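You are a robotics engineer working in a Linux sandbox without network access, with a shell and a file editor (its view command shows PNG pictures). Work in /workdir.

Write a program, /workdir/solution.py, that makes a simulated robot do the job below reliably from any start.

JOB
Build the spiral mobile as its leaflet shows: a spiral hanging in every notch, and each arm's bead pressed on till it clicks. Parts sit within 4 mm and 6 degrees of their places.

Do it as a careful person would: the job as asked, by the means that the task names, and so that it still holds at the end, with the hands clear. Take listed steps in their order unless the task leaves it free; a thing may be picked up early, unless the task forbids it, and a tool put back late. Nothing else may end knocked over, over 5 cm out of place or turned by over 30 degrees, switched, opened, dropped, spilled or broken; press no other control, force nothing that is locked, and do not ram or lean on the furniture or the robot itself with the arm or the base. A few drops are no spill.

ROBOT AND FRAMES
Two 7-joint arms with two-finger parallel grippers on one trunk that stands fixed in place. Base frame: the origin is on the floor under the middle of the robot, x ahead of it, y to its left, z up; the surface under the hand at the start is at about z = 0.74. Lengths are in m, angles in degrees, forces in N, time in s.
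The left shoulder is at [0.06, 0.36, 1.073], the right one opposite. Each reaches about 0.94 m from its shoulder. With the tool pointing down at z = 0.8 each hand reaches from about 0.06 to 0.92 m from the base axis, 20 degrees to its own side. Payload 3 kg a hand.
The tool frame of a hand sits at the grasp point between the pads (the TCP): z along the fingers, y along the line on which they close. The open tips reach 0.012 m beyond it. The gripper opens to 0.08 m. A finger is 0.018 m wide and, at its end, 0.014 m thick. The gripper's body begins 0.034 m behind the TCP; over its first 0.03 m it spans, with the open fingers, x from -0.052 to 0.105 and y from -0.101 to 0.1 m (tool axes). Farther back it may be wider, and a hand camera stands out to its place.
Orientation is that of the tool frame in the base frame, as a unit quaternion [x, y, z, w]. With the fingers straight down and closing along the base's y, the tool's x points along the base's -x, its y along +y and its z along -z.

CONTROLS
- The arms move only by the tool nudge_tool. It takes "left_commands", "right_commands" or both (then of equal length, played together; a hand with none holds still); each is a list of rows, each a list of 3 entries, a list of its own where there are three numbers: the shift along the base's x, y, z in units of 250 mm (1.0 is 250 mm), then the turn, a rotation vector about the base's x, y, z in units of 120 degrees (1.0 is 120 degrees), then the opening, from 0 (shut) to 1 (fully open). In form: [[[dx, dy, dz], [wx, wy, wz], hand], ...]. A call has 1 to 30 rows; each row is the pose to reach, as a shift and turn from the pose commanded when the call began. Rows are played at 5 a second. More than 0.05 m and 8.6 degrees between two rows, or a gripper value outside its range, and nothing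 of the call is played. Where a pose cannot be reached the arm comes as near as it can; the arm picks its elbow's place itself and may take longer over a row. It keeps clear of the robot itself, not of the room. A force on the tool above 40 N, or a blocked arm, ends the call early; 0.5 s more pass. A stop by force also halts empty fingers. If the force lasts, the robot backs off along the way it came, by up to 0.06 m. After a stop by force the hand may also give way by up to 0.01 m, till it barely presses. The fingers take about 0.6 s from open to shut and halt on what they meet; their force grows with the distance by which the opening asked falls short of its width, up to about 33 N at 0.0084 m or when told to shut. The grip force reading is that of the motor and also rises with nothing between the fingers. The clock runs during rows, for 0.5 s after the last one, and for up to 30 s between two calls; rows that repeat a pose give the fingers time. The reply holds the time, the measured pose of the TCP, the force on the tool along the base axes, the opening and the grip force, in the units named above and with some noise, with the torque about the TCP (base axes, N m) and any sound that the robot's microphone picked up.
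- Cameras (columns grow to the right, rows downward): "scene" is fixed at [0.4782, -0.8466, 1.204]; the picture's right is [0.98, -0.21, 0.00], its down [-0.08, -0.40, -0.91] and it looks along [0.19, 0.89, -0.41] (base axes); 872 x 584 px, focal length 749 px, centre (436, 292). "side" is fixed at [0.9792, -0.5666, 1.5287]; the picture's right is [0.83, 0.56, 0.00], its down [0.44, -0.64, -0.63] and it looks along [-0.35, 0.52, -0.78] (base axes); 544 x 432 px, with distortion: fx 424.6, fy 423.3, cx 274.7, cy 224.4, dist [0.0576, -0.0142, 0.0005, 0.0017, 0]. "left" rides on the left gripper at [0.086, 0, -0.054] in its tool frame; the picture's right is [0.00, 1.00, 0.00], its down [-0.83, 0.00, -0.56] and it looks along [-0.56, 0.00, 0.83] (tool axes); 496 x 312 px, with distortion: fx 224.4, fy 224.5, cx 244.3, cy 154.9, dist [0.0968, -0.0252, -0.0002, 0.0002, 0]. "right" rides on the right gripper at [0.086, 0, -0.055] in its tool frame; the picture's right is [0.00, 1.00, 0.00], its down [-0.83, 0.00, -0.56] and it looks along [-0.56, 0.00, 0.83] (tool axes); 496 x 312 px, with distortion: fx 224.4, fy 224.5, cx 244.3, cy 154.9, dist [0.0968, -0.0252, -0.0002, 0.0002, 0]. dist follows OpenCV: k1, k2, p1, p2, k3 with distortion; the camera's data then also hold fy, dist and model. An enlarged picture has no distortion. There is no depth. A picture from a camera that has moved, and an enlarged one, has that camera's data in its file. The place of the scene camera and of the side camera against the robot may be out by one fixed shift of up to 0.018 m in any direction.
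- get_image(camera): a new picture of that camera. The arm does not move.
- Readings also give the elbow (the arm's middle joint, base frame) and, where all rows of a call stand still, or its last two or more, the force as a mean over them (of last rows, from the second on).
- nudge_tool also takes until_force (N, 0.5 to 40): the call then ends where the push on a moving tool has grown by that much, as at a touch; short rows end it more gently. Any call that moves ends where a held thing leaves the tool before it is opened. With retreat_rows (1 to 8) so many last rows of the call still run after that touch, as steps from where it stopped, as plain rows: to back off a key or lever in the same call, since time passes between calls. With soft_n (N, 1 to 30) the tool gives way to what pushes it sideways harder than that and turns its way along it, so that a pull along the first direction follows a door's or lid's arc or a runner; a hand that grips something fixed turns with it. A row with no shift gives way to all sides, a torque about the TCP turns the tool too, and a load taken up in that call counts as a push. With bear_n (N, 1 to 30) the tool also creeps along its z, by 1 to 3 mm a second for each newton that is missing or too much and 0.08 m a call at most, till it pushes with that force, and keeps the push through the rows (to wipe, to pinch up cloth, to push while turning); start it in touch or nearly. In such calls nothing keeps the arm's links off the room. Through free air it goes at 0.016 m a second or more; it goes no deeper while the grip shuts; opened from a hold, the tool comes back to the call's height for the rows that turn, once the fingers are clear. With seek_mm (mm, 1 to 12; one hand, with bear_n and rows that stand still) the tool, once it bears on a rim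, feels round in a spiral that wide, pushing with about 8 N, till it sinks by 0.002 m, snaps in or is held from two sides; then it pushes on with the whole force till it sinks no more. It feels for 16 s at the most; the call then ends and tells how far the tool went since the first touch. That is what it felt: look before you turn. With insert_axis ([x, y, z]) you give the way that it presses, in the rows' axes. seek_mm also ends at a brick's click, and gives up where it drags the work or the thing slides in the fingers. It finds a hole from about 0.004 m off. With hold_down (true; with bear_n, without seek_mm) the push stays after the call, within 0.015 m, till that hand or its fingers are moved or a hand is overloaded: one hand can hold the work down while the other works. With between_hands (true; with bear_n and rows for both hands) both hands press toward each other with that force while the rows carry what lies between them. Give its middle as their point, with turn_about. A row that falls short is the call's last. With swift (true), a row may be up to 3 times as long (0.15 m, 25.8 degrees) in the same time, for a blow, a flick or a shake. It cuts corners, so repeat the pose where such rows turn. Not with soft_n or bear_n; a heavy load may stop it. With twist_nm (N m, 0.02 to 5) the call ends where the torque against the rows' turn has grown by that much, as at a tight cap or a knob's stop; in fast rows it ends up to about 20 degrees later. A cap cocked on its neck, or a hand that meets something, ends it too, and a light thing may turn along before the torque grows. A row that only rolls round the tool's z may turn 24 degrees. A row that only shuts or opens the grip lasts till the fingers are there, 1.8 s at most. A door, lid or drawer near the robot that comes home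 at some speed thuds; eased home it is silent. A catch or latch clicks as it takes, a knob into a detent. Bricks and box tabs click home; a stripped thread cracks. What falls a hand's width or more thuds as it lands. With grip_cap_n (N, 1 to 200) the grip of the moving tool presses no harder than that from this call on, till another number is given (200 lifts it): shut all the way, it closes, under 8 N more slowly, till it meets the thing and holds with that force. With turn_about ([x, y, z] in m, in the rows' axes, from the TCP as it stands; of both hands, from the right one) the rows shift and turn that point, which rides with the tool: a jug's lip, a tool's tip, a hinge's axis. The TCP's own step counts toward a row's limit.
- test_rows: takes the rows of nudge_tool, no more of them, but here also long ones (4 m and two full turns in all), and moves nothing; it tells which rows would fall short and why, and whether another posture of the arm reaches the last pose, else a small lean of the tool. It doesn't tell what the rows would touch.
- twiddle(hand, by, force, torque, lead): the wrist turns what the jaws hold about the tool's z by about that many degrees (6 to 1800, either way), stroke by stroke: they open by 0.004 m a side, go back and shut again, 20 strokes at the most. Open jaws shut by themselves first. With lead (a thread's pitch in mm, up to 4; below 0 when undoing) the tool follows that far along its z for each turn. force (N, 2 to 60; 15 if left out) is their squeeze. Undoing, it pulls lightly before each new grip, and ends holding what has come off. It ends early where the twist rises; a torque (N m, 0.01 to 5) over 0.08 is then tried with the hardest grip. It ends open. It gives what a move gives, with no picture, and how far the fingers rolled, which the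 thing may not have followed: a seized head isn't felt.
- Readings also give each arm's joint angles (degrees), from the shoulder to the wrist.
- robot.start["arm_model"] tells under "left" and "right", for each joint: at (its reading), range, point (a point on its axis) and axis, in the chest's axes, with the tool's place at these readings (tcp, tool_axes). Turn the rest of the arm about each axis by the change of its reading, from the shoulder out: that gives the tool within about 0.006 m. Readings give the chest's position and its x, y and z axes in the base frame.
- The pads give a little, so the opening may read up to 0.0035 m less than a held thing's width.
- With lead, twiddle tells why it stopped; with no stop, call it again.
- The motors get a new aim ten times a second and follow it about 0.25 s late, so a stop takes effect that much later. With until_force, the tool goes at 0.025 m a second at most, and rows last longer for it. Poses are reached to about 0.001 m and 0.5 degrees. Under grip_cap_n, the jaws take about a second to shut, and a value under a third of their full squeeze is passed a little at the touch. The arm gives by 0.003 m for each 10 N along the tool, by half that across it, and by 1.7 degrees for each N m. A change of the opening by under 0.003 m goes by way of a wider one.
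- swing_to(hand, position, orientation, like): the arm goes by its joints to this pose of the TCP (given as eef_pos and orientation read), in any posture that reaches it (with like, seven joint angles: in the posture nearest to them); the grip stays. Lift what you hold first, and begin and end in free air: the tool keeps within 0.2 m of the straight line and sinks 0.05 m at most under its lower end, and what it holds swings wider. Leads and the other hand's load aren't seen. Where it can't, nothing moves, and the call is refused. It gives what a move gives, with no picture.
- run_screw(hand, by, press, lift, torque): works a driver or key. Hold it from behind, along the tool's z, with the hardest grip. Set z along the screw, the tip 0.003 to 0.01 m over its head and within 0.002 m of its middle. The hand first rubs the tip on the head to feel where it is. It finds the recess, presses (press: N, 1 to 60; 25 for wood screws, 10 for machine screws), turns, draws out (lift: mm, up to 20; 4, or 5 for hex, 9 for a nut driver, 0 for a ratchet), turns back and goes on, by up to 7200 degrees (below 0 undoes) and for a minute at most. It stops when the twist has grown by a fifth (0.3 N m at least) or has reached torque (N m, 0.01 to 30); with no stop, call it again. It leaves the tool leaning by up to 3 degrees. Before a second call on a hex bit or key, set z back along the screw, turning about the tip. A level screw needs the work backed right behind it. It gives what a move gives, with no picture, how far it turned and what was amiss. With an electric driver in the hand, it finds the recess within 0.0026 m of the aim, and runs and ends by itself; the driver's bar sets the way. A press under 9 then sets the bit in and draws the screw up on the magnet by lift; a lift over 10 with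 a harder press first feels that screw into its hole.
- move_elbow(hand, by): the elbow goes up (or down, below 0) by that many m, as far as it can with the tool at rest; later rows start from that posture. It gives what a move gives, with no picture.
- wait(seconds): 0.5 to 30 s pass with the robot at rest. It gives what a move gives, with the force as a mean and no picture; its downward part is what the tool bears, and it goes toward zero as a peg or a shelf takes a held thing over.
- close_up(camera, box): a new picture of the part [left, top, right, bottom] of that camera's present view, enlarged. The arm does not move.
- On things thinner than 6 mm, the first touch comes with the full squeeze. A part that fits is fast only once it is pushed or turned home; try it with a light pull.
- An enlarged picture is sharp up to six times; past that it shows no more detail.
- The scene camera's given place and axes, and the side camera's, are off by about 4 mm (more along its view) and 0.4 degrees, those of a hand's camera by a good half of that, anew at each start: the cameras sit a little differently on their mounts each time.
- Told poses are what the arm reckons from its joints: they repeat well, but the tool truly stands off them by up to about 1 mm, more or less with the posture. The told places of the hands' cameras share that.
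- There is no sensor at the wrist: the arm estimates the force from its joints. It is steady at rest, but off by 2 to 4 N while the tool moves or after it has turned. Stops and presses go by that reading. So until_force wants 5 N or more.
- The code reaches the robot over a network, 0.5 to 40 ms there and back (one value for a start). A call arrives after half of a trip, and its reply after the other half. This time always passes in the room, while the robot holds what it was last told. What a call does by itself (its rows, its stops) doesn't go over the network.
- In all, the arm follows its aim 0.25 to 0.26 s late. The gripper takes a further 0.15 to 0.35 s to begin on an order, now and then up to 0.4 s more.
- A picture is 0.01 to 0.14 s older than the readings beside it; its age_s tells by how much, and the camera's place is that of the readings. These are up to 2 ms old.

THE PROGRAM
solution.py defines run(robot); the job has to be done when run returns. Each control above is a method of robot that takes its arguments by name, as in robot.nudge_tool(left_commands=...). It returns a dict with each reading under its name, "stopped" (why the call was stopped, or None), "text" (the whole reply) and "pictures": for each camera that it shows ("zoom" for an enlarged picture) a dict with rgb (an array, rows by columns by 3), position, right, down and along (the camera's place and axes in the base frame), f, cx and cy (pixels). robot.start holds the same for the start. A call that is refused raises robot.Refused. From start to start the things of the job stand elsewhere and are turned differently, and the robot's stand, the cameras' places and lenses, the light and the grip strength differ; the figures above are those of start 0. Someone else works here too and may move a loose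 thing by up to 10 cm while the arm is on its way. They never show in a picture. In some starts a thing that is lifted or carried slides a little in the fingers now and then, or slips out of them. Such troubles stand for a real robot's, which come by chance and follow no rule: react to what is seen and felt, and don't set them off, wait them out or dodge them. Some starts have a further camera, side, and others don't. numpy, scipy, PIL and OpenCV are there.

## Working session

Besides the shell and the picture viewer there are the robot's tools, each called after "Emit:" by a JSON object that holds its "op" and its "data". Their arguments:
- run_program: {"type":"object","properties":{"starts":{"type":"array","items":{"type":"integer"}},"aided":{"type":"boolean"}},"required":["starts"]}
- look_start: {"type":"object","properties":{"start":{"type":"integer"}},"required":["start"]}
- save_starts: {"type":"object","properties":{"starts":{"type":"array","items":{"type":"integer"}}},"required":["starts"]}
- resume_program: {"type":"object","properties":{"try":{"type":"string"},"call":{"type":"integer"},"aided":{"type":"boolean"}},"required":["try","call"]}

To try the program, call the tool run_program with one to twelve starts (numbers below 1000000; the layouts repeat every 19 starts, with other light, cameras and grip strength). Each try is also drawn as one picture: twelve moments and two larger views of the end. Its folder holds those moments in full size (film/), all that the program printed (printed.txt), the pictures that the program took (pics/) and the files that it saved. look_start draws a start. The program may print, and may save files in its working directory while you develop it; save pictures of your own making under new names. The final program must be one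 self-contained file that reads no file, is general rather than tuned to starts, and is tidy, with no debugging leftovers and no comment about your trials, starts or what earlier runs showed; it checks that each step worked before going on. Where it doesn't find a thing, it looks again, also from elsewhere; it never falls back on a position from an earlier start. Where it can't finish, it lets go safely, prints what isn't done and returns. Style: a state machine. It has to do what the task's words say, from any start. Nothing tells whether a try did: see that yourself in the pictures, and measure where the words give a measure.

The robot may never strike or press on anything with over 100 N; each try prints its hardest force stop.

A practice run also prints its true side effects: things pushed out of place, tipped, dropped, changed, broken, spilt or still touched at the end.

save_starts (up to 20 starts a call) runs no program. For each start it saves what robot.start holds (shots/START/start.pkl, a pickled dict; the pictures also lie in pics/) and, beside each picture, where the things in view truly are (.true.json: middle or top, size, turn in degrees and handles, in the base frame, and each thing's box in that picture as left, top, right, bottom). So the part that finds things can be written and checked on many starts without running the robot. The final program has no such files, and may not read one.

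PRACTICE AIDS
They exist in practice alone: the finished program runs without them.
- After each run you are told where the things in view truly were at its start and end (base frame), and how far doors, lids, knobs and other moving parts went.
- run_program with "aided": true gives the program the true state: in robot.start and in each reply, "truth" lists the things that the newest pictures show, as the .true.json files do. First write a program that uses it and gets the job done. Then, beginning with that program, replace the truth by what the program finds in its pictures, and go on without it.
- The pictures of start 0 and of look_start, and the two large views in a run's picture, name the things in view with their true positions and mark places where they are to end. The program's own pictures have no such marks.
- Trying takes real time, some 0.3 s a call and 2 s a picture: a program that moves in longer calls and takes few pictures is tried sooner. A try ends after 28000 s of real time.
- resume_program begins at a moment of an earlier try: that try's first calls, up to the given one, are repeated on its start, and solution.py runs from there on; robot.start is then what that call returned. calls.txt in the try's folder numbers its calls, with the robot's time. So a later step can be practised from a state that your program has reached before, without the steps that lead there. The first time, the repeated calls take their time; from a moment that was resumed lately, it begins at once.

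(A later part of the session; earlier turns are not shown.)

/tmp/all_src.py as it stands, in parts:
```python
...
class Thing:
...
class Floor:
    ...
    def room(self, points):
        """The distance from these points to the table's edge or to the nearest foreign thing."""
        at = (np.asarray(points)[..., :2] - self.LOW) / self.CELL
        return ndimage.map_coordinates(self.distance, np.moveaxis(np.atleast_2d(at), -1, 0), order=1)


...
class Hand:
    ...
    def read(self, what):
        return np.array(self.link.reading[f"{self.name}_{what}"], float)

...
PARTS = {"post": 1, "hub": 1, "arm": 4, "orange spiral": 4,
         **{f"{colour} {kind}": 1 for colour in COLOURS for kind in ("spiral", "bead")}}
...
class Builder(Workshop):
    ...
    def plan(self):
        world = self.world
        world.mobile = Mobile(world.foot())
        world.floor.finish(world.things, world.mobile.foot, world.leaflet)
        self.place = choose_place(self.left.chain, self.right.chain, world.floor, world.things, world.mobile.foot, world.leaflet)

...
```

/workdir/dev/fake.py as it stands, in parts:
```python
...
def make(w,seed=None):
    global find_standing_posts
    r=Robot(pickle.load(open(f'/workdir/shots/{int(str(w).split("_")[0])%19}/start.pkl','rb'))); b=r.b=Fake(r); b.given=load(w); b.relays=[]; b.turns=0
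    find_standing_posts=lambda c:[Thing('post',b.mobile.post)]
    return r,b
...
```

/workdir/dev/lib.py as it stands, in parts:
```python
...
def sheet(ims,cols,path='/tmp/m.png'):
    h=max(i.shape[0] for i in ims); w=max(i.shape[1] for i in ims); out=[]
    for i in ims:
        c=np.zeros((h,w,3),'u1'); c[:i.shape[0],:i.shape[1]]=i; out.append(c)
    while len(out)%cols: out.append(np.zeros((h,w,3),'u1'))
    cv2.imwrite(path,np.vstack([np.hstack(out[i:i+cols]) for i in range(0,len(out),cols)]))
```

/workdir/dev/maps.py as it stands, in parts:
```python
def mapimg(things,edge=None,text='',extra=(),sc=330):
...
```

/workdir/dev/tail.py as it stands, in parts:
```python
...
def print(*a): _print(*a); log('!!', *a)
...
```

Emit:
{"op": "run_program", "data": {"starts": [1,2,4,5,8,10,11], "aided": true}}

```text
start 1: the program ran to its end; ended at 46 s after 42 calls; force stops 0; side effects: none; picture: runs/022_start1/film.png
truly, at the start (base frame, m): mobile foot middle [0.754, -0.063, 0.755], turned -123.0 degrees; mobile post middle [0.593, -0.217, 0.749], turned -73.0 degrees; mobile hub middle [0.618, -0.353, 0.762], turned 89.0 degrees; mobile arm middle [0.765, -0.306, 0.76], turned -104.0 degrees; mobile spiral middle [0.553, 0.069, 0.754], turned -95.0 degrees; mobile spiral middle [0.833, 0.197, 0.754], turned -91.0 degrees; mobile arm middle [0.756, -0.341, 0.76], turned -104.0 degrees; mobile spiral middle [0.784, 0.129, 0.754], turned -90.0 degrees; mobile spiral middle [0.545, 0.143, 0.754], turned -89.0 degrees; mobile arm middle [0.747, -0.376, 0.76], turned -104.0 degrees; mobile spiral middle [0.592, 0.197, 0.754], turned -92.0 degrees; mobile spiral middle [0.749, 0.07, 0.754], turned -90.0 degrees; mobile arm middle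 [0.738, -0.411, 0.76], turned -104.0 degrees; mobile spiral middle [0.788, 0.282, 0.754], turned -113.0 degrees; mobile spiral middle [0.609, 0.285, 0.754], turned -113.0 degrees; end bead middle [0.568, -0.012, 0.749], turned 23.0 degrees
truly, at the end (base frame, m): mobile foot middle [0.754, -0.063, 0.755], turned -123.0 degrees; mobile post middle [0.593, -0.217, 0.749], turned -73.0 degrees; mobile hub middle [0.618, -0.353, 0.762], turned 89.0 degrees; mobile arm middle [0.765, -0.306, 0.76], turned -104.0 degrees; mobile spiral middle [0.553, 0.069, 0.754], turned -95.0 degrees; mobile spiral middle [0.833, 0.197, 0.754], turned -91.0 degrees; mobile arm middle [0.756, -0.341, 0.76], turned -104.0 degrees; mobile spiral middle [0.784, 0.129, 0.754], turned -90.0 degrees; mobile spiral middle [0.545, 0.143, 0.754], turned -89.0 degrees; mobile arm middle [0.747, -0.376, 0.76], turned -104.0 degrees; mobile spiral middle [0.592, 0.197, 0.754], turned -92.0 degrees; mobile spiral middle [0.749, 0.07, 0.754], turned -90.0 degrees; mobile arm middle [0.738, -0.411, 0.76], turned -104.0 degrees; mobile spiral middle [0.788, 0.282, 0.754], turned -113.0 degrees; mobile spiral middle [0.609, 0.285, 0.754], turned -113.0 degrees; end bead middle [0.568, -0.012, 0.749], turned 23.0 degrees

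start 2: the program ran to its end; ended at 40 s after 38 calls; force stops 0; side effects: none; picture: runs/022_start2/film.png
truly, at the start (base frame, m): mobile foot middle [0.773, 0.038, 0.755], turned 114.0 degrees; mobile post middle [0.781, -0.113, 0.749], turned -106.0 degrees; mobile hub middle [0.646, -0.215, 0.762], turned 100.0 degrees; mobile arm middle [0.83, -0.209, 0.76], turned -109.0 degrees; mobile spiral middle [0.631, 0.181, 0.754], turned -87.0 degrees; mobile spiral middle [0.788, 0.289, 0.754], turned -91.0 degrees; mobile arm middle [0.819, -0.244, 0.76], turned -109.0 degrees; mobile spiral middle [0.799, 0.236, 0.754], turned -90.0 degrees; mobile spiral middle [0.617, 0.242, 0.754], turned -94.0 degrees; mobile arm middle [0.807, -0.278, 0.76], turned -109.0 degrees; mobile spiral middle [0.611, 0.304, 0.754], turned -95.0 degrees; mobile spiral middle [0.812, 0.177, 0.754], turned -92.0 degrees; mobile arm middle [0.796, -0.312, 0.76], turned -109.0 degrees; mobile spiral middle [0.881, 0.374, 0.754], turned -115.0 degrees; mobile spiral middle [0.651, 0.382, 0.754], turned -92.0 degrees; end bead middle [0.584, -0.109, 0.749], turned -99.0 degrees
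truly, at the end (base frame, m): mobile foot middle [0.773, 0.038, 0.755], turned 114.0 degrees; mobile post middle [0.781, -0.113, 0.749], turned -106.0 degrees; mobile hub middle [0.646, -0.215, 0.762], turned 100.0 degrees; mobile arm middle [0.83, -0.209, 0.76], turned -109.0 degrees; mobile spiral middle [0.631, 0.181, 0.754], turned -87.0 degrees; mobile spiral middle [0.788, 0.289, 0.754], turned -91.0 degrees; mobile arm middle [0.819, -0.244, 0.76], turned -109.0 degrees; mobile spiral middle [0.799, 0.236, 0.754], turned -90.0 degrees; mobile spiral middle [0.617, 0.242, 0.754], turned -94.0 degrees; mobile arm middle [0.807, -0.278, 0.76], turned -109.0 degrees; mobile spiral middle [0.611, 0.304, 0.754], turned -95.0 degrees; mobile spiral middle [0.812, 0.177, 0.754], turned -92.0 degrees; mobile arm middle [0.796, -0.312, 0.76], turned -109.0 degrees; mobile spiral middle [0.881, 0.374, 0.754], turned -115.0 degrees; mobile spiral middle [0.651, 0.382, 0.754], turned -92.0 degrees; end bead middle [0.584, -0.109, 0.749], turned -99.0 degrees

start 4: the program ran to its end; ended at 40 s after 40 calls; force stops 0; side effects: none; picture: runs/022_start4/film.png
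truly, at the start (base frame, m): mobile foot middle [0.695, 0.061, 0.755], turned 68.0 degrees; mobile post middle [0.69, -0.093, 0.749], turned -95.0 degrees; mobile hub middle [0.615, -0.16, 0.762], turned 73.0 degrees; mobile arm middle [0.744, -0.179, 0.76], turned -98.0 degrees; mobile spiral middle [0.562, 0.222, 0.754], turned -90.0 degrees; mobile spiral middle [0.772, 0.353, 0.754], turned -91.0 degrees; mobile arm middle [0.739, -0.215, 0.76], turned -98.0 degrees; mobile spiral middle [0.745, 0.278, 0.754], turned -89.0 degrees; mobile spiral middle [0.569, 0.284, 0.754], turned -84.0 degrees; mobile arm middle [0.734, -0.25, 0.76], turned -98.0 degrees; mobile spiral middle [0.58, 0.348, 0.754], turned -92.0 degrees; mobile spiral middle [0.739, 0.217, 0.754], turned -91.0 degrees; mobile arm middle [0.728, -0.286, 0.76], turned -98.0 degrees; mobile spiral middle [0.791, 0.428, 0.754], turned -86.0 degrees; mobile spiral middle [0.568, 0.443, 0.754], turned -113.0 degrees; end bead middle [0.543, 0.108, 0.749], turned -26.0 degrees
truly, at the end (base frame, m): mobile foot middle [0.695, 0.061, 0.755], turned 68.0 degrees; mobile post middle [0.69, -0.093, 0.749], turned -95.0 degrees; mobile hub middle [0.615, -0.16, 0.762], turned 73.0 degrees; mobile arm middle [0.744, -0.179, 0.76], turned -98.0 degrees; mobile spiral middle [0.562, 0.222, 0.754], turned -90.0 degrees; mobile spiral middle [0.772, 0.353, 0.754], turned -91.0 degrees; mobile arm middle [0.739, -0.215, 0.76], turned -98.0 degrees; mobile spiral middle [0.745, 0.278, 0.754], turned -89.0 degrees; mobile spiral middle [0.569, 0.284, 0.754], turned -84.0 degrees; mobile arm middle [0.734, -0.25, 0.76], turned -98.0 degrees; mobile spiral middle [0.58, 0.348, 0.754], turned -92.0 degrees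; mobile spiral middle [0.739, 0.217, 0.754], turned -91.0 degrees; mobile arm middle [0.728, -0.286, 0.76], turned -98.0 degrees; mobile spiral middle [0.791, 0.428, 0.754], turned -86.0 degrees; mobile spiral middle [0.568, 0.443, 0.754], turned -113.0 degrees; end bead middle [0.543, 0.108, 0.749], turned -26.0 degrees

start 5: the program ran to its end; ended at 40 s after 37 calls; force stops 0; side effects: none; picture: runs/022_start5/film.png
truly, at the start (base frame, m): mobile foot middle [0.687, 0.073, 0.755], turned 177.0 degrees; mobile post middle [0.587, -0.067, 0.749], turned -97.0 degrees; mobile hub middle [0.863, -0.275, 0.762], turned -102.0 degrees; mobile arm middle [0.574, -0.17, 0.76], turned -58.0 degrees; mobile spiral middle [0.534, 0.213, 0.754], turned -83.0 degrees; mobile spiral middle [0.692, 0.348, 0.754], turned -90.0 degrees; mobile arm middle [0.592, -0.2, 0.76], turned -58.0 degrees; mobile spiral middle [0.701, 0.297, 0.754], turned -91.0 degrees; mobile spiral middle [0.508, 0.289, 0.754], turned -85.0 degrees; mobile arm middle [0.611, -0.231, 0.76], turned -58.0 degrees; mobile spiral middle [0.503, 0.358, 0.754], turned -91.0 degrees; mobile spiral middle [0.699, 0.22, 0.754], turned -90.0 degrees; mobile arm middle [0.63, -0.262, 0.76], turned -58.0 degrees; mobile spiral middle [0.745, 0.43, 0.754], turned -74.0 degrees; mobile spiral middle [0.509, 0.433, 0.754], turned -90.0 degrees; end bead middle [0.559, 0.061, 0.749], turned -104.0 degrees
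truly, at the end (base frame, m): mobile foot middle [0.687, 0.073, 0.755], turned 177.0 degrees; mobile post middle [0.587, -0.067, 0.749], turned -97.0 degrees; mobile hub middle [0.863, -0.275, 0.762], turned -102.0 degrees; mobile arm middle [0.574, -0.17, 0.76], turned -58.0 degrees; mobile spiral middle [0.534, 0.213, 0.754], turned -83.0 degrees; mobile spiral middle [0.692, 0.348, 0.754], turned -90.0 degrees; mobile arm middle [0.592, -0.2, 0.76], turned -58.0 degrees; mobile spiral middle [0.701, 0.297, 0.754], turned -91.0 degrees; mobile spiral middle [0.508, 0.289, 0.754], turned -85.0 degrees; mobile arm middle [0.611, -0.231, 0.76], turned -58.0 degrees; mobile spiral middle [0.503, 0.358, 0.754], turned -91.0 degrees; mobile spiral middle [0.699, 0.22, 0.754], turned -90.0 degrees; mobile arm middle [0.63, -0.262, 0.76], turned -58.0 degrees; mobile spiral middle [0.745, 0.43, 0.754], turned -74.0 degrees; mobile spiral middle [0.509, 0.433, 0.754], turned -90.0 degrees; end bead middle [0.559, 0.061, 0.749], turned -104.0 degrees

start 8: the program ran to its end; ended at 40 s after 38 calls; force stops 0; side effects: none; picture: runs/022_start8/film.png
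truly, at the start (base frame, m): mobile foot middle [0.768, 0.089, 0.755], turned 90.0 degrees; mobile post middle [0.687, -0.032, 0.749], turned -96.0 degrees; mobile hub middle [0.57, -0.216, 0.762], turned 108.0 degrees; mobile arm middle [0.715, -0.119, 0.76], turned -93.0 degrees; mobile spiral middle [0.577, 0.119, 0.754], turned -84.0 degrees; mobile spiral middle [0.851, 0.347, 0.754], turned -87.0 degrees; mobile arm middle [0.714, -0.155, 0.76], turned -93.0 degrees; mobile spiral middle [0.777, 0.276, 0.754], turned -88.0 degrees; mobile spiral middle [0.596, 0.292, 0.754], turned -91.0 degrees; mobile arm middle [0.712, -0.191, 0.76], turned -93.0 degrees; mobile spiral middle [0.57, 0.348, 0.754], turned -88.0 degrees; mobile spiral middle [0.736, 0.201, 0.754], turned -92.0 degrees; mobile arm middle [0.711, -0.227, 0.76], turned -93.0 degrees; mobile spiral middle [0.792, 0.441, 0.754], turned -98.0 degrees; mobile spiral middle [0.557, 0.406, 0.754], turned -88.0 degrees; end bead middle [0.604, -0.136, 0.749], turned -42.0 degrees
truly, at the end (base frame, m): mobile foot middle [0.768, 0.089, 0.755], turned 90.0 degrees; mobile post middle [0.687, -0.032, 0.749], turned -96.0 degrees; mobile hub middle [0.57, -0.216, 0.762], turned 108.0 degrees; mobile arm middle [0.715, -0.119, 0.76], turned -93.0 degrees; mobile spiral middle [0.577, 0.119, 0.754], turned -84.0 degrees; mobile spiral middle [0.851, 0.347, 0.754], turned -87.0 degrees; mobile arm middle [0.714, -0.155, 0.76], turned -93.0 degrees; mobile spiral middle [0.777, 0.276, 0.754], turned -88.0 degrees; mobile spiral middle [0.596, 0.292, 0.754], turned -91.0 degrees; mobile arm middle [0.712, -0.191, 0.76], turned -93.0 degrees; mobile spiral middle [0.57, 0.348, 0.754], turned -88.0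 degrees; mobile spiral middle [0.736, 0.201, 0.754], turned -92.0 degrees; mobile arm middle [0.711, -0.227, 0.76], turned -93.0 degrees; mobile spiral middle [0.792, 0.441, 0.754], turned -98.0 degrees; mobile spiral middle [0.557, 0.406, 0.754], turned -88.0 degrees; end bead middle [0.604, -0.136, 0.749], turned -42.0 degrees

start 10: the program ran to its end; ended at 51 s after 49 calls; force stops 0; side effects: none; picture: runs/022_start10/film.png
truly, at the start (base frame, m): mobile foot middle [0.794, -0.049, 0.755], turned 84.0 degrees; mobile post middle [0.779, -0.169, 0.749], turned -78.0 degrees; mobile hub middle [0.658, -0.322, 0.762], turned 20.0 degrees; mobile arm middle [0.809, -0.25, 0.76], turned -105.0 degrees; mobile spiral middle [0.612, 0.126, 0.754], turned -97.0 degrees; mobile spiral middle [0.814, 0.247, 0.754], turned -85.0 degrees; mobile arm middle [0.8, -0.285, 0.76], turned -105.0 degrees; mobile spiral middle [0.799, 0.186, 0.754], turned -90.0 degrees; mobile spiral middle [0.605, 0.201, 0.754], turned -91.0 degrees; mobile arm middle [0.791, -0.32, 0.76], turned -105.0 degrees; mobile spiral middle [0.644, 0.263, 0.754], turned -88.0 degrees; mobile spiral middle [0.807, 0.132, 0.754], turned -88.0 degrees; mobile arm middle [0.782, -0.355, 0.76], turned -105.0 degrees; mobile spiral middle [0.824, 0.336, 0.754], turned -102.0 degrees; mobile spiral middle [0.646, 0.359, 0.754], turned -70.0 degrees; end bead middle [0.68, -0.249, 0.749], turned 130.0 degrees
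truly, at the end (base frame, m): mobile foot middle [0.794, -0.049, 0.755], turned 84.0 degrees; mobile post middle [0.779, -0.169, 0.749], turned -78.0 degrees; mobile hub middle [0.658, -0.322, 0.762], turned 20.0 degrees; mobile arm middle [0.809, -0.25, 0.76], turned -105.0 degrees; mobile spiral middle [0.612, 0.126, 0.754], turned -97.0 degrees; mobile spiral middle [0.814, 0.247, 0.754], turned -85.0 degrees; mobile arm middle [0.8, -0.285, 0.76], turned -105.0 degrees; mobile spiral middle [0.799, 0.186, 0.754], turned -90.0 degrees; mobile spiral middle [0.605, 0.201, 0.754], turned -91.0 degrees; mobile arm middle [0.791, -0.32, 0.76], turned -105.0 degrees; mobile spiral middle [0.644, 0.263, 0.754], turned -88.0 degrees; mobile spiral middle [0.807, 0.132, 0.754], turned -88.0 degrees; mobile arm middle [0.782, -0.355, 0.76], turned -105.0 degrees; mobile spiral middle [0.824, 0.336, 0.754], turned -102.0 degrees; mobile spiral middle [0.646, 0.359, 0.754], turned -70.0 degrees; end bead middle [0.68, -0.249, 0.749], turned 130.0 degrees

start 11: the program ran to its end; ended at 49 s after 44 calls; force stops 0; side effects: none; picture: runs/022_start11/film.png
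truly, at the start (base frame, m): mobile foot middle [0.702, 0.075, 0.755], turned -3.0 degrees; mobile post middle [0.629, -0.09, 0.749], turned -96.0 degrees; mobile hub middle [0.486, -0.158, 0.762], turned 171.0 degrees; mobile arm middle [0.66, -0.177, 0.76], turned -61.0 degrees; mobile spiral middle [0.531, 0.146, 0.754], turned -86.0 degrees; mobile spiral middle [0.702, 0.356, 0.754], turned -90.0 degrees; mobile arm middle [0.678, -0.208, 0.76], turned -61.0 degrees; mobile spiral middle [0.705, 0.282, 0.754], turned -95.0 degrees; mobile spiral middle [0.508, 0.222, 0.754], turned -93.0 degrees; mobile arm middle [0.696, -0.24, 0.76], turned -61.0 degrees; mobile spiral middle [0.51, 0.307, 0.754], turned -71.0 degrees; mobile spiral middle [0.673, 0.213, 0.754], turned -92.0 degrees; mobile arm middle [0.713, -0.271, 0.76], turned -61.0 degrees; mobile spiral middle [0.777, 0.413, 0.754], turned -87.0 degrees; mobile spiral middle [0.58, 0.455, 0.754], turned -91.0 degrees; end bead middle [0.554, 0.09, 0.749], turned -153.0 degrees
truly, at the end (base frame, m): mobile foot middle [0.702, 0.075, 0.755], turned -3.0 degrees; mobile post middle [0.629, -0.09, 0.749], turned -96.0 degrees; mobile hub middle [0.486, -0.158, 0.762], turned 171.0 degrees; mobile arm middle [0.66, -0.177, 0.76], turned -61.0 degrees; mobile spiral middle [0.531, 0.146, 0.754], turned -86.0 degrees; mobile spiral middle [0.702, 0.356, 0.754], turned -90.0 degrees; mobile arm middle [0.678, -0.208, 0.76], turned -61.0 degrees; mobile spiral middle [0.705, 0.282, 0.754], turned -95.0 degrees; mobile spiral middle [0.508, 0.222, 0.754], turned -93.0 degrees; mobile arm middle [0.696, -0.24, 0.76], turned -61.0 degrees; mobile spiral middle [0.51, 0.307, 0.754], turned -71.0 degrees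; mobile spiral middle [0.673, 0.213, 0.754], turned -92.0 degrees; mobile arm middle [0.713, -0.271, 0.76], turned -61.0 degrees; mobile spiral middle [0.777, 0.413, 0.754], turned -87.0 degrees; mobile spiral middle [0.58, 0.455, 0.754], turned -91.0 degrees; end bead middle [0.554, 0.09, 0.749], turned -153.0 degrees
```

Emit:
{"op": "run_program", "data": {"starts": [12,13,14,15,16,17,18], "aided": true}}

```text
start 12: the program ran to its end; ended at 45 s after 42 calls; force stops 0; side effects: none; picture: runs/023_start12/film.png
truly, at the start (base frame, m): mobile foot middle [0.631, 0.058, 0.755], turned 103.0 degrees; mobile post middle [0.685, -0.077, 0.749], turned -91.0 degrees; mobile hub middle [0.604, -0.187, 0.762], turned -71.0 degrees; mobile arm middle [0.779, -0.172, 0.76], turned -126.0 degrees; mobile spiral middle [0.583, 0.196, 0.754], turned -90.0 degrees; mobile spiral middle [0.758, 0.352, 0.754], turned -92.0 degrees; mobile arm middle [0.757, -0.202, 0.76], turned -126.0 degrees; mobile spiral middle [0.751, 0.284, 0.754], turned -92.0 degrees; mobile spiral middle [0.568, 0.283, 0.754], turned -79.0 degrees; mobile arm middle [0.736, -0.231, 0.76], turned -126.0 degrees; mobile spiral middle [0.567, 0.363, 0.754], turned -93.0 degrees; mobile spiral middle [0.757, 0.198, 0.754], turned -96.0 degrees; mobile arm middle [0.715, -0.26, 0.76], turned -126.0 degrees; mobile spiral middle [0.815, 0.423, 0.754], turned -84.0 degrees; mobile spiral middle [0.601, 0.462, 0.754], turned -95.0 degrees; end bead middle [0.518, 0.083, 0.749], turned -107.0 degrees
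truly, at the end (base frame, m): mobile foot middle [0.631, 0.058, 0.755], turned 103.0 degrees; mobile post middle [0.685, -0.077, 0.749], turned -91.0 degrees; mobile hub middle [0.604, -0.187, 0.762], turned -71.0 degrees; mobile arm middle [0.779, -0.172, 0.76], turned -126.0 degrees; mobile spiral middle [0.583, 0.196, 0.754], turned -90.0 degrees; mobile spiral middle [0.758, 0.352, 0.754], turned -92.0 degrees; mobile arm middle [0.757, -0.202, 0.76], turned -126.0 degrees; mobile spiral middle [0.751, 0.284, 0.754], turned -92.0 degrees; mobile spiral middle [0.568, 0.283, 0.754], turned -79.0 degrees; mobile arm middle [0.736, -0.231, 0.76], turned -126.0 degrees; mobile spiral middle [0.567, 0.363, 0.754], turned -93.0 degrees; mobile spiral middle [0.757, 0.198, 0.754], turned -96.0 degrees; mobile arm middle [0.715, -0.26, 0.76], turned -126.0 degrees; mobile spiral middle [0.815, 0.423, 0.754], turned -84.0 degrees; mobile spiral middle [0.601, 0.462, 0.754], turned -95.0 degrees; end bead middle [0.518, 0.083, 0.749], turned -107.0 degrees

start 13: the program ran to its end; ended at 76 s after 68 calls; force stops 0; side effects: none; picture: runs/023_start13/film.png
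truly, at the start (base frame, m): mobile foot middle [0.795, 0.074, 0.755], turned -39.0 degrees; mobile post middle [0.8, -0.081, 0.749], turned -90.0 degrees; mobile hub middle [0.599, -0.248, 0.762], turned 71.0 degrees; mobile arm middle [0.755, -0.152, 0.76], turned -65.0 degrees; mobile spiral middle [0.597, 0.207, 0.754], turned -93.0 degrees; mobile spiral middle [0.903, 0.355, 0.754], turned -80.0 degrees; mobile arm middle [0.771, -0.185, 0.76], turned -65.0 degrees; mobile spiral middle [0.799, 0.286, 0.754], turned -90.0 degrees; mobile spiral middle [0.608, 0.296, 0.754], turned -87.0 degrees; mobile arm middle [0.786, -0.217, 0.76], turned -65.0 degrees; mobile spiral middle [0.6, 0.364, 0.754], turned -89.0 degrees; mobile spiral middle [0.791, 0.209, 0.754], turned -90.0 degrees; mobile arm middle [0.802, -0.25, 0.76], turned -65.0 degrees; mobile spiral middle [0.87, 0.449, 0.754], turned -91.0 degrees; mobile spiral middle [0.683, 0.465, 0.754], turned -75.0 degrees; end bead middle [0.568, -0.048, 0.749], turned -54.0 degrees
truly, at the end (base frame, m): mobile foot middle [0.795, 0.074, 0.755], turned -39.0 degrees; mobile post middle [0.8, -0.081, 0.749], turned -90.0 degrees; mobile hub middle [0.599, -0.248, 0.762], turned 71.0 degrees; mobile arm middle [0.755, -0.152, 0.76], turned -65.0 degrees; mobile spiral middle [0.597, 0.207, 0.754], turned -93.0 degrees; mobile spiral middle [0.903, 0.355, 0.754], turned -80.0 degrees; mobile arm middle [0.771, -0.185, 0.76], turned -65.0 degrees; mobile spiral middle [0.799, 0.286, 0.754], turned -90.0 degrees; mobile spiral middle [0.608, 0.296, 0.754], turned -87.0 degrees; mobile arm middle [0.786, -0.217, 0.76], turned -65.0 degrees; mobile spiral middle [0.6, 0.364, 0.754], turned -89.0 degrees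; mobile spiral middle [0.791, 0.209, 0.754], turned -90.0 degrees; mobile arm middle [0.802, -0.25, 0.76], turned -65.0 degrees; mobile spiral middle [0.87, 0.449, 0.754], turned -91.0 degrees; mobile spiral middle [0.683, 0.465, 0.754], turned -75.0 degrees; end bead middle [0.568, -0.048, 0.749], turned -54.0 degrees

start 14: the program ran to its end; ended at 45 s after 44 calls; force stops 0; side effects: none; picture: runs/023_start14/film.png
truly, at the start (base frame, m): mobile foot middle [0.583, 0.03, 0.755], turned -94.0 degrees; mobile post middle [0.702, -0.089, 0.749], turned -95.0 degrees; mobile hub middle [0.491, -0.112, 0.762], turned -141.0 degrees; mobile arm middle [0.681, -0.142, 0.76], turned -82.0 degrees; mobile spiral middle [0.517, 0.182, 0.754], turned -100.0 degrees; mobile spiral middle [0.714, 0.345, 0.754], turned -93.0 degrees; mobile arm middle [0.686, -0.178, 0.76], turned -82.0 degrees; mobile spiral middle [0.692, 0.284, 0.754], turned -85.0 degrees; mobile spiral middle [0.493, 0.29, 0.754], turned -96.0 degrees; mobile arm middle [0.691, -0.214, 0.76], turned -82.0 degrees; mobile spiral middle [0.499, 0.359, 0.754], turned -97.0 degrees; mobile spiral middle [0.688, 0.209, 0.754], turned -85.0 degrees; mobile arm middle [0.695, -0.249, 0.76], turned -82.0 degrees; mobile spiral middle [0.736, 0.456, 0.754], turned -114.0 degrees; mobile spiral middle [0.54, 0.469, 0.754], turned -94.0 degrees; end bead middle [0.455, 0.052, 0.749], turned -111.0 degrees
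truly, at the end (base frame, m): mobile foot middle [0.583, 0.03, 0.755], turned -94.0 degrees; mobile post middle [0.702, -0.089, 0.749], turned -95.0 degrees; mobile hub middle [0.491, -0.112, 0.762], turned -141.0 degrees; mobile arm middle [0.681, -0.142, 0.76], turned -82.0 degrees; mobile spiral middle [0.517, 0.182, 0.754], turned -100.0 degrees; mobile spiral middle [0.714, 0.345, 0.754], turned -93.0 degrees; mobile arm middle [0.686, -0.178, 0.76], turned -82.0 degrees; mobile spiral middle [0.692, 0.284, 0.754], turned -85.0 degrees; mobile spiral middle [0.493, 0.29, 0.754], turned -96.0 degrees; mobile arm middle [0.691, -0.214, 0.76], turned -82.0 degrees; mobile spiral middle [0.499, 0.359, 0.754], turned -97.0 degrees; mobile spiral middle [0.688, 0.209, 0.754], turned -85.0 degrees; mobile arm middle [0.695, -0.249, 0.76], turned -82.0 degrees; mobile spiral middle [0.736, 0.456, 0.754], turned -114.0 degrees; mobile spiral middle [0.54, 0.469, 0.754], turned -94.0 degrees; end bead middle [0.455, 0.052, 0.749], turned -111.0 degrees

start 15: the program ran to its end; ended at 50 s after 46 calls; force stops 0; side effects: none; picture: runs/023_start15/film.png
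truly, at the start (base frame, m): mobile foot middle [0.692, 0.093, 0.755], turned -3.0 degrees; mobile post middle [0.669, -0.044, 0.749], turned -79.0 degrees; mobile hub middle [0.473, -0.182, 0.762], turned 10.0 degrees; mobile arm middle [0.732, -0.177, 0.76], turned -97.0 degrees; mobile spiral middle [0.515, 0.21, 0.754], turned -73.0 degrees; mobile spiral middle [0.732, 0.363, 0.754], turned -89.0 degrees; mobile arm middle [0.728, -0.213, 0.76], turned -97.0 degrees; mobile spiral middle [0.694, 0.307, 0.754], turned -88.0 degrees; mobile spiral middle [0.504, 0.297, 0.754], turned -89.0 degrees; mobile arm middle [0.723, -0.249, 0.76], turned -97.0 degrees; mobile spiral middle [0.519, 0.352, 0.754], turned -90.0 degrees; mobile spiral middle [0.696, 0.24, 0.754], turned -86.0 degrees; mobile arm middle [0.719, -0.285, 0.76], turned -97.0 degrees; mobile spiral middle [0.706, 0.426, 0.754], turned -87.0 degrees; mobile spiral middle [0.507, 0.437, 0.754], turned -82.0 degrees; end bead middle [0.576, 0.107, 0.749], turned -161.0 degrees
truly, at the end (base frame, m): mobile foot middle [0.692, 0.093, 0.755], turned -3.0 degrees; mobile post middle [0.669, -0.044, 0.749], turned -79.0 degrees; mobile hub middle [0.473, -0.182, 0.762], turned 10.0 degrees; mobile arm middle [0.732, -0.177, 0.76], turned -97.0 degrees; mobile spiral middle [0.515, 0.21, 0.754], turned -73.0 degrees; mobile spiral middle [0.732, 0.363, 0.754], turned -89.0 degrees; mobile arm middle [0.728, -0.213, 0.76], turned -97.0 degrees; mobile spiral middle [0.694, 0.307, 0.754], turned -88.0 degrees; mobile spiral middle [0.504, 0.297, 0.754], turned -89.0 degrees; mobile arm middle [0.723, -0.249, 0.76], turned -97.0 degrees; mobile spiral middle [0.519, 0.352, 0.754], turned -90.0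 degrees; mobile spiral middle [0.696, 0.24, 0.754], turned -86.0 degrees; mobile arm middle [0.719, -0.285, 0.76], turned -97.0 degrees; mobile spiral middle [0.706, 0.426, 0.754], turned -87.0 degrees; mobile spiral middle [0.507, 0.437, 0.754], turned -82.0 degrees; end bead middle [0.576, 0.107, 0.749], turned -161.0 degrees

start 16: the program ran to its end; ended at 48 s after 44 calls; force stops 0; side effects: none; picture: runs/023_start16/film.png
truly, at the start (base frame, m): mobile foot middle [0.815, -0.007, 0.755], turned 162.0 degrees; mobile post middle [0.809, -0.148, 0.749], turned -81.0 degrees; mobile hub middle [0.65, -0.259, 0.762], turned -22.0 degrees; mobile arm middle [0.87, -0.222, 0.76], turned -106.0 degrees; mobile spiral middle [0.634, 0.047, 0.754], turned -87.0 degrees; mobile spiral middle [0.817, 0.299, 0.754], turned -81.0 degrees; mobile arm middle [0.86, -0.256, 0.76], turned -106.0 degrees; mobile spiral middle [0.793, 0.233, 0.754], turned -89.0 degrees; mobile spiral middle [0.62, 0.195, 0.754], turned -86.0 degrees; mobile arm middle [0.85, -0.291, 0.76], turned -106.0 degrees; mobile spiral middle [0.613, 0.296, 0.754], turned -95.0 degrees; mobile spiral middle [0.831, 0.171, 0.754], turned -92.0 degrees; mobile arm middle [0.84, -0.326, 0.76], turned -106.0 degrees; mobile spiral middle [0.825, 0.404, 0.754], turned -101.0 degrees; mobile spiral middle [0.643, 0.391, 0.754], turned -61.0 degrees; end bead middle [0.661, -0.128, 0.749], turned -110.0 degrees
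truly, at the end (base frame, m): mobile foot middle [0.815, -0.007, 0.755], turned 162.0 degrees; mobile post middle [0.809, -0.148, 0.749], turned -81.0 degrees; mobile hub middle [0.65, -0.259, 0.762], turned -22.0 degrees; mobile arm middle [0.87, -0.222, 0.76], turned -106.0 degrees; mobile spiral middle [0.634, 0.047, 0.754], turned -87.0 degrees; mobile spiral middle [0.817, 0.299, 0.754], turned -81.0 degrees; mobile arm middle [0.86, -0.256, 0.76], turned -106.0 degrees; mobile spiral middle [0.793, 0.233, 0.754], turned -89.0 degrees; mobile spiral middle [0.62, 0.195, 0.754], turned -86.0 degrees; mobile arm middle [0.85, -0.291, 0.76], turned -106.0 degrees; mobile spiral middle [0.613, 0.296, 0.754], turned -95.0 degrees; mobile spiral middle [0.831, 0.171, 0.754], turned -92.0 degrees; mobile arm middle [0.84, -0.326, 0.76], turned -106.0 degrees; mobile spiral middle [0.825, 0.404, 0.754], turned -101.0 degrees; mobile spiral middle [0.643, 0.391, 0.754], turned -61.0 degrees; end bead middle [0.661, -0.128, 0.749], turned -110.0 degrees

start 17: the program ran to its end; ended at 50 s after 44 calls; force stops 0; side effects: none; picture: runs/023_start17/film.png
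truly, at the start (base frame, m): mobile foot middle [0.615, -0.041, 0.755], turned -50.0 degrees; mobile post middle [0.653, -0.166, 0.749], turned -90.0 degrees; mobile hub middle [0.504, -0.333, 0.762], turned 20.0 degrees; mobile arm middle [0.648, -0.218, 0.76], turned -80.0 degrees; mobile spiral middle [0.508, 0.122, 0.754], turned -86.0 degrees; mobile spiral middle [0.705, 0.252, 0.754], turned -97.0 degrees; mobile arm middle [0.654, -0.253, 0.76], turned -80.0 degrees; mobile spiral middle [0.716, 0.173, 0.754], turned -91.0 degrees; mobile spiral middle [0.502, 0.189, 0.754], turned -91.0 degrees; mobile arm middle [0.66, -0.289, 0.76], turned -80.0 degrees; mobile spiral middle [0.523, 0.255, 0.754], turned -89.0 degrees; mobile spiral middle [0.675, 0.106, 0.754], turned -83.0 degrees; mobile arm middle [0.666, -0.324, 0.76], turned -80.0 degrees; mobile spiral middle [0.75, 0.334, 0.754], turned -97.0 degrees; mobile spiral middle [0.573, 0.373, 0.754], turned -72.0 degrees; end bead middle [0.773, -0.392, 0.749], turned -85.0 degrees
truly, at the end (base frame, m): mobile foot middle [0.615, -0.041, 0.755], turned -50.0 degrees; mobile post middle [0.653, -0.166, 0.749], turned -90.0 degrees; mobile hub middle [0.504, -0.333, 0.762], turned 20.0 degrees; mobile arm middle [0.648, -0.218, 0.76], turned -80.0 degrees; mobile spiral middle [0.508, 0.122, 0.754], turned -86.0 degrees; mobile spiral middle [0.705, 0.252, 0.754], turned -97.0 degrees; mobile arm middle [0.654, -0.253, 0.76], turned -80.0 degrees; mobile spiral middle [0.716, 0.173, 0.754], turned -91.0 degrees; mobile spiral middle [0.502, 0.189, 0.754], turned -91.0 degrees; mobile arm middle [0.66, -0.289, 0.76], turned -80.0 degrees; mobile spiral middle [0.523, 0.255, 0.754], turned -89.0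 degrees; mobile spiral middle [0.675, 0.106, 0.754], turned -83.0 degrees; mobile arm middle [0.666, -0.324, 0.76], turned -80.0 degrees; mobile spiral middle [0.75, 0.334, 0.754], turned -97.0 degrees; mobile spiral middle [0.573, 0.373, 0.754], turned -72.0 degrees; end bead middle [0.773, -0.392, 0.749], turned -85.0 degrees

start 18: the program ran to its end; ended at 37 s after 38 calls; force stops 0; side effects: none; picture: runs/023_start18/film.png
truly, at the start (base frame, m): mobile foot middle [0.773, 0.098, 0.755], turned 170.0 degrees; mobile post middle [0.703, -0.079, 0.749], turned -95.0 degrees; mobile hub middle [0.749, -0.335, 0.762], turned 41.0 degrees; mobile arm middle [0.706, -0.134, 0.76], turned -90.0 degrees; mobile spiral middle [0.582, 0.229, 0.754], turned -86.0 degrees; mobile spiral middle [0.778, 0.35, 0.754], turned -84.0 degrees; mobile arm middle [0.706, -0.17, 0.76], turned -90.0 degrees; mobile spiral middle [0.74, 0.286, 0.754], turned -91.0 degrees; mobile spiral middle [0.567, 0.296, 0.754], turned -90.0 degrees; mobile arm middle [0.706, -0.206, 0.76], turned -90.0 degrees; mobile spiral middle [0.582, 0.366, 0.754], turned -91.0 degrees; mobile spiral middle [0.76, 0.218, 0.754], turned -89.0 degrees; mobile arm middle [0.707, -0.242, 0.76], turned -90.0 degrees; mobile spiral middle [0.814, 0.434, 0.754], turned -95.0 degrees; mobile spiral middle [0.624, 0.465, 0.754], turned -79.0 degrees; end bead middle [0.662, -0.029, 0.749], turned -42.0 degrees
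truly, at the end (base frame, m): mobile foot middle [0.773, 0.098, 0.755], turned 170.0 degrees; mobile post middle [0.703, -0.079, 0.749], turned -95.0 degrees; mobile hub middle [0.749, -0.335, 0.762], turned 41.0 degrees; mobile arm middle [0.706, -0.134, 0.76], turned -90.0 degrees; mobile spiral middle [0.582, 0.229, 0.754], turned -86.0 degrees; mobile spiral middle [0.778, 0.35, 0.754], turned -84.0 degrees; mobile arm middle [0.706, -0.17, 0.76], turned -90.0 degrees; mobile spiral middle [0.74, 0.286, 0.754], turned -91.0 degrees; mobile spiral middle [0.567, 0.296, 0.754], turned -90.0 degrees; mobile arm middle [0.706, -0.206, 0.76], turned -90.0 degrees; mobile spiral middle [0.582, 0.366, 0.754], turned -91.0 degrees; mobile spiral middle [0.76, 0.218, 0.754], turned -89.0 degrees; mobile arm middle [0.707, -0.242, 0.76], turned -90.0 degrees; mobile spiral middle [0.814, 0.434, 0.754], turned -95.0 degrees; mobile spiral middle [0.624, 0.465, 0.754], turned -79.0 degrees; end bead middle [0.662, -0.029, 0.749], turned -42.0 degrees
```

```bash
cd /workdir && for d in runs/022_start* runs/023_start*; do s=${d##*start}; cp $d/world.pkl dev/worlds/$s.pkl; done; cat > dev/places.py <<'E'
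import sys; ws=sys.argv[1:] or range(19); sys.argv=['x']
exec(open('/workdir/dev/fake.py').read().split("if __name__=='__main__'")[0])
ims=[]
for s in ws:
    r,b=make(s); w=b.world; w.things,foot,w.leaflet,w.floor.bare=b.given; w.foot=lambda:foot; b.plan()
    c=Counter(t.name for t in w.things)
    if c!=Counter(PARTS): print(s,'missing',Counter(PARTS)-c,'extra',c-Counter(PARTS))
    sc=285; im=mapimg(w.things+[Thing('foot',foot),w.leaflet],None,f'{s} P={b.place[:2]}',[(b.place,.07,(0,0,255)),(b.place,.131,(0,0,255))],sc=sc)
    yy,xx=np.mgrid[:im.shape[0],:im.shape[1]]; off=w.floor.room(np.dstack([1.08-yy/sc,.58-xx/sc]))<.002
    im[off]=im[off]*.75; ims.append(im)
sheet(ims,5)
E
python3 dev/places.py
```

```text
0 missing Counter() extra Counter({'arm': 1})
```

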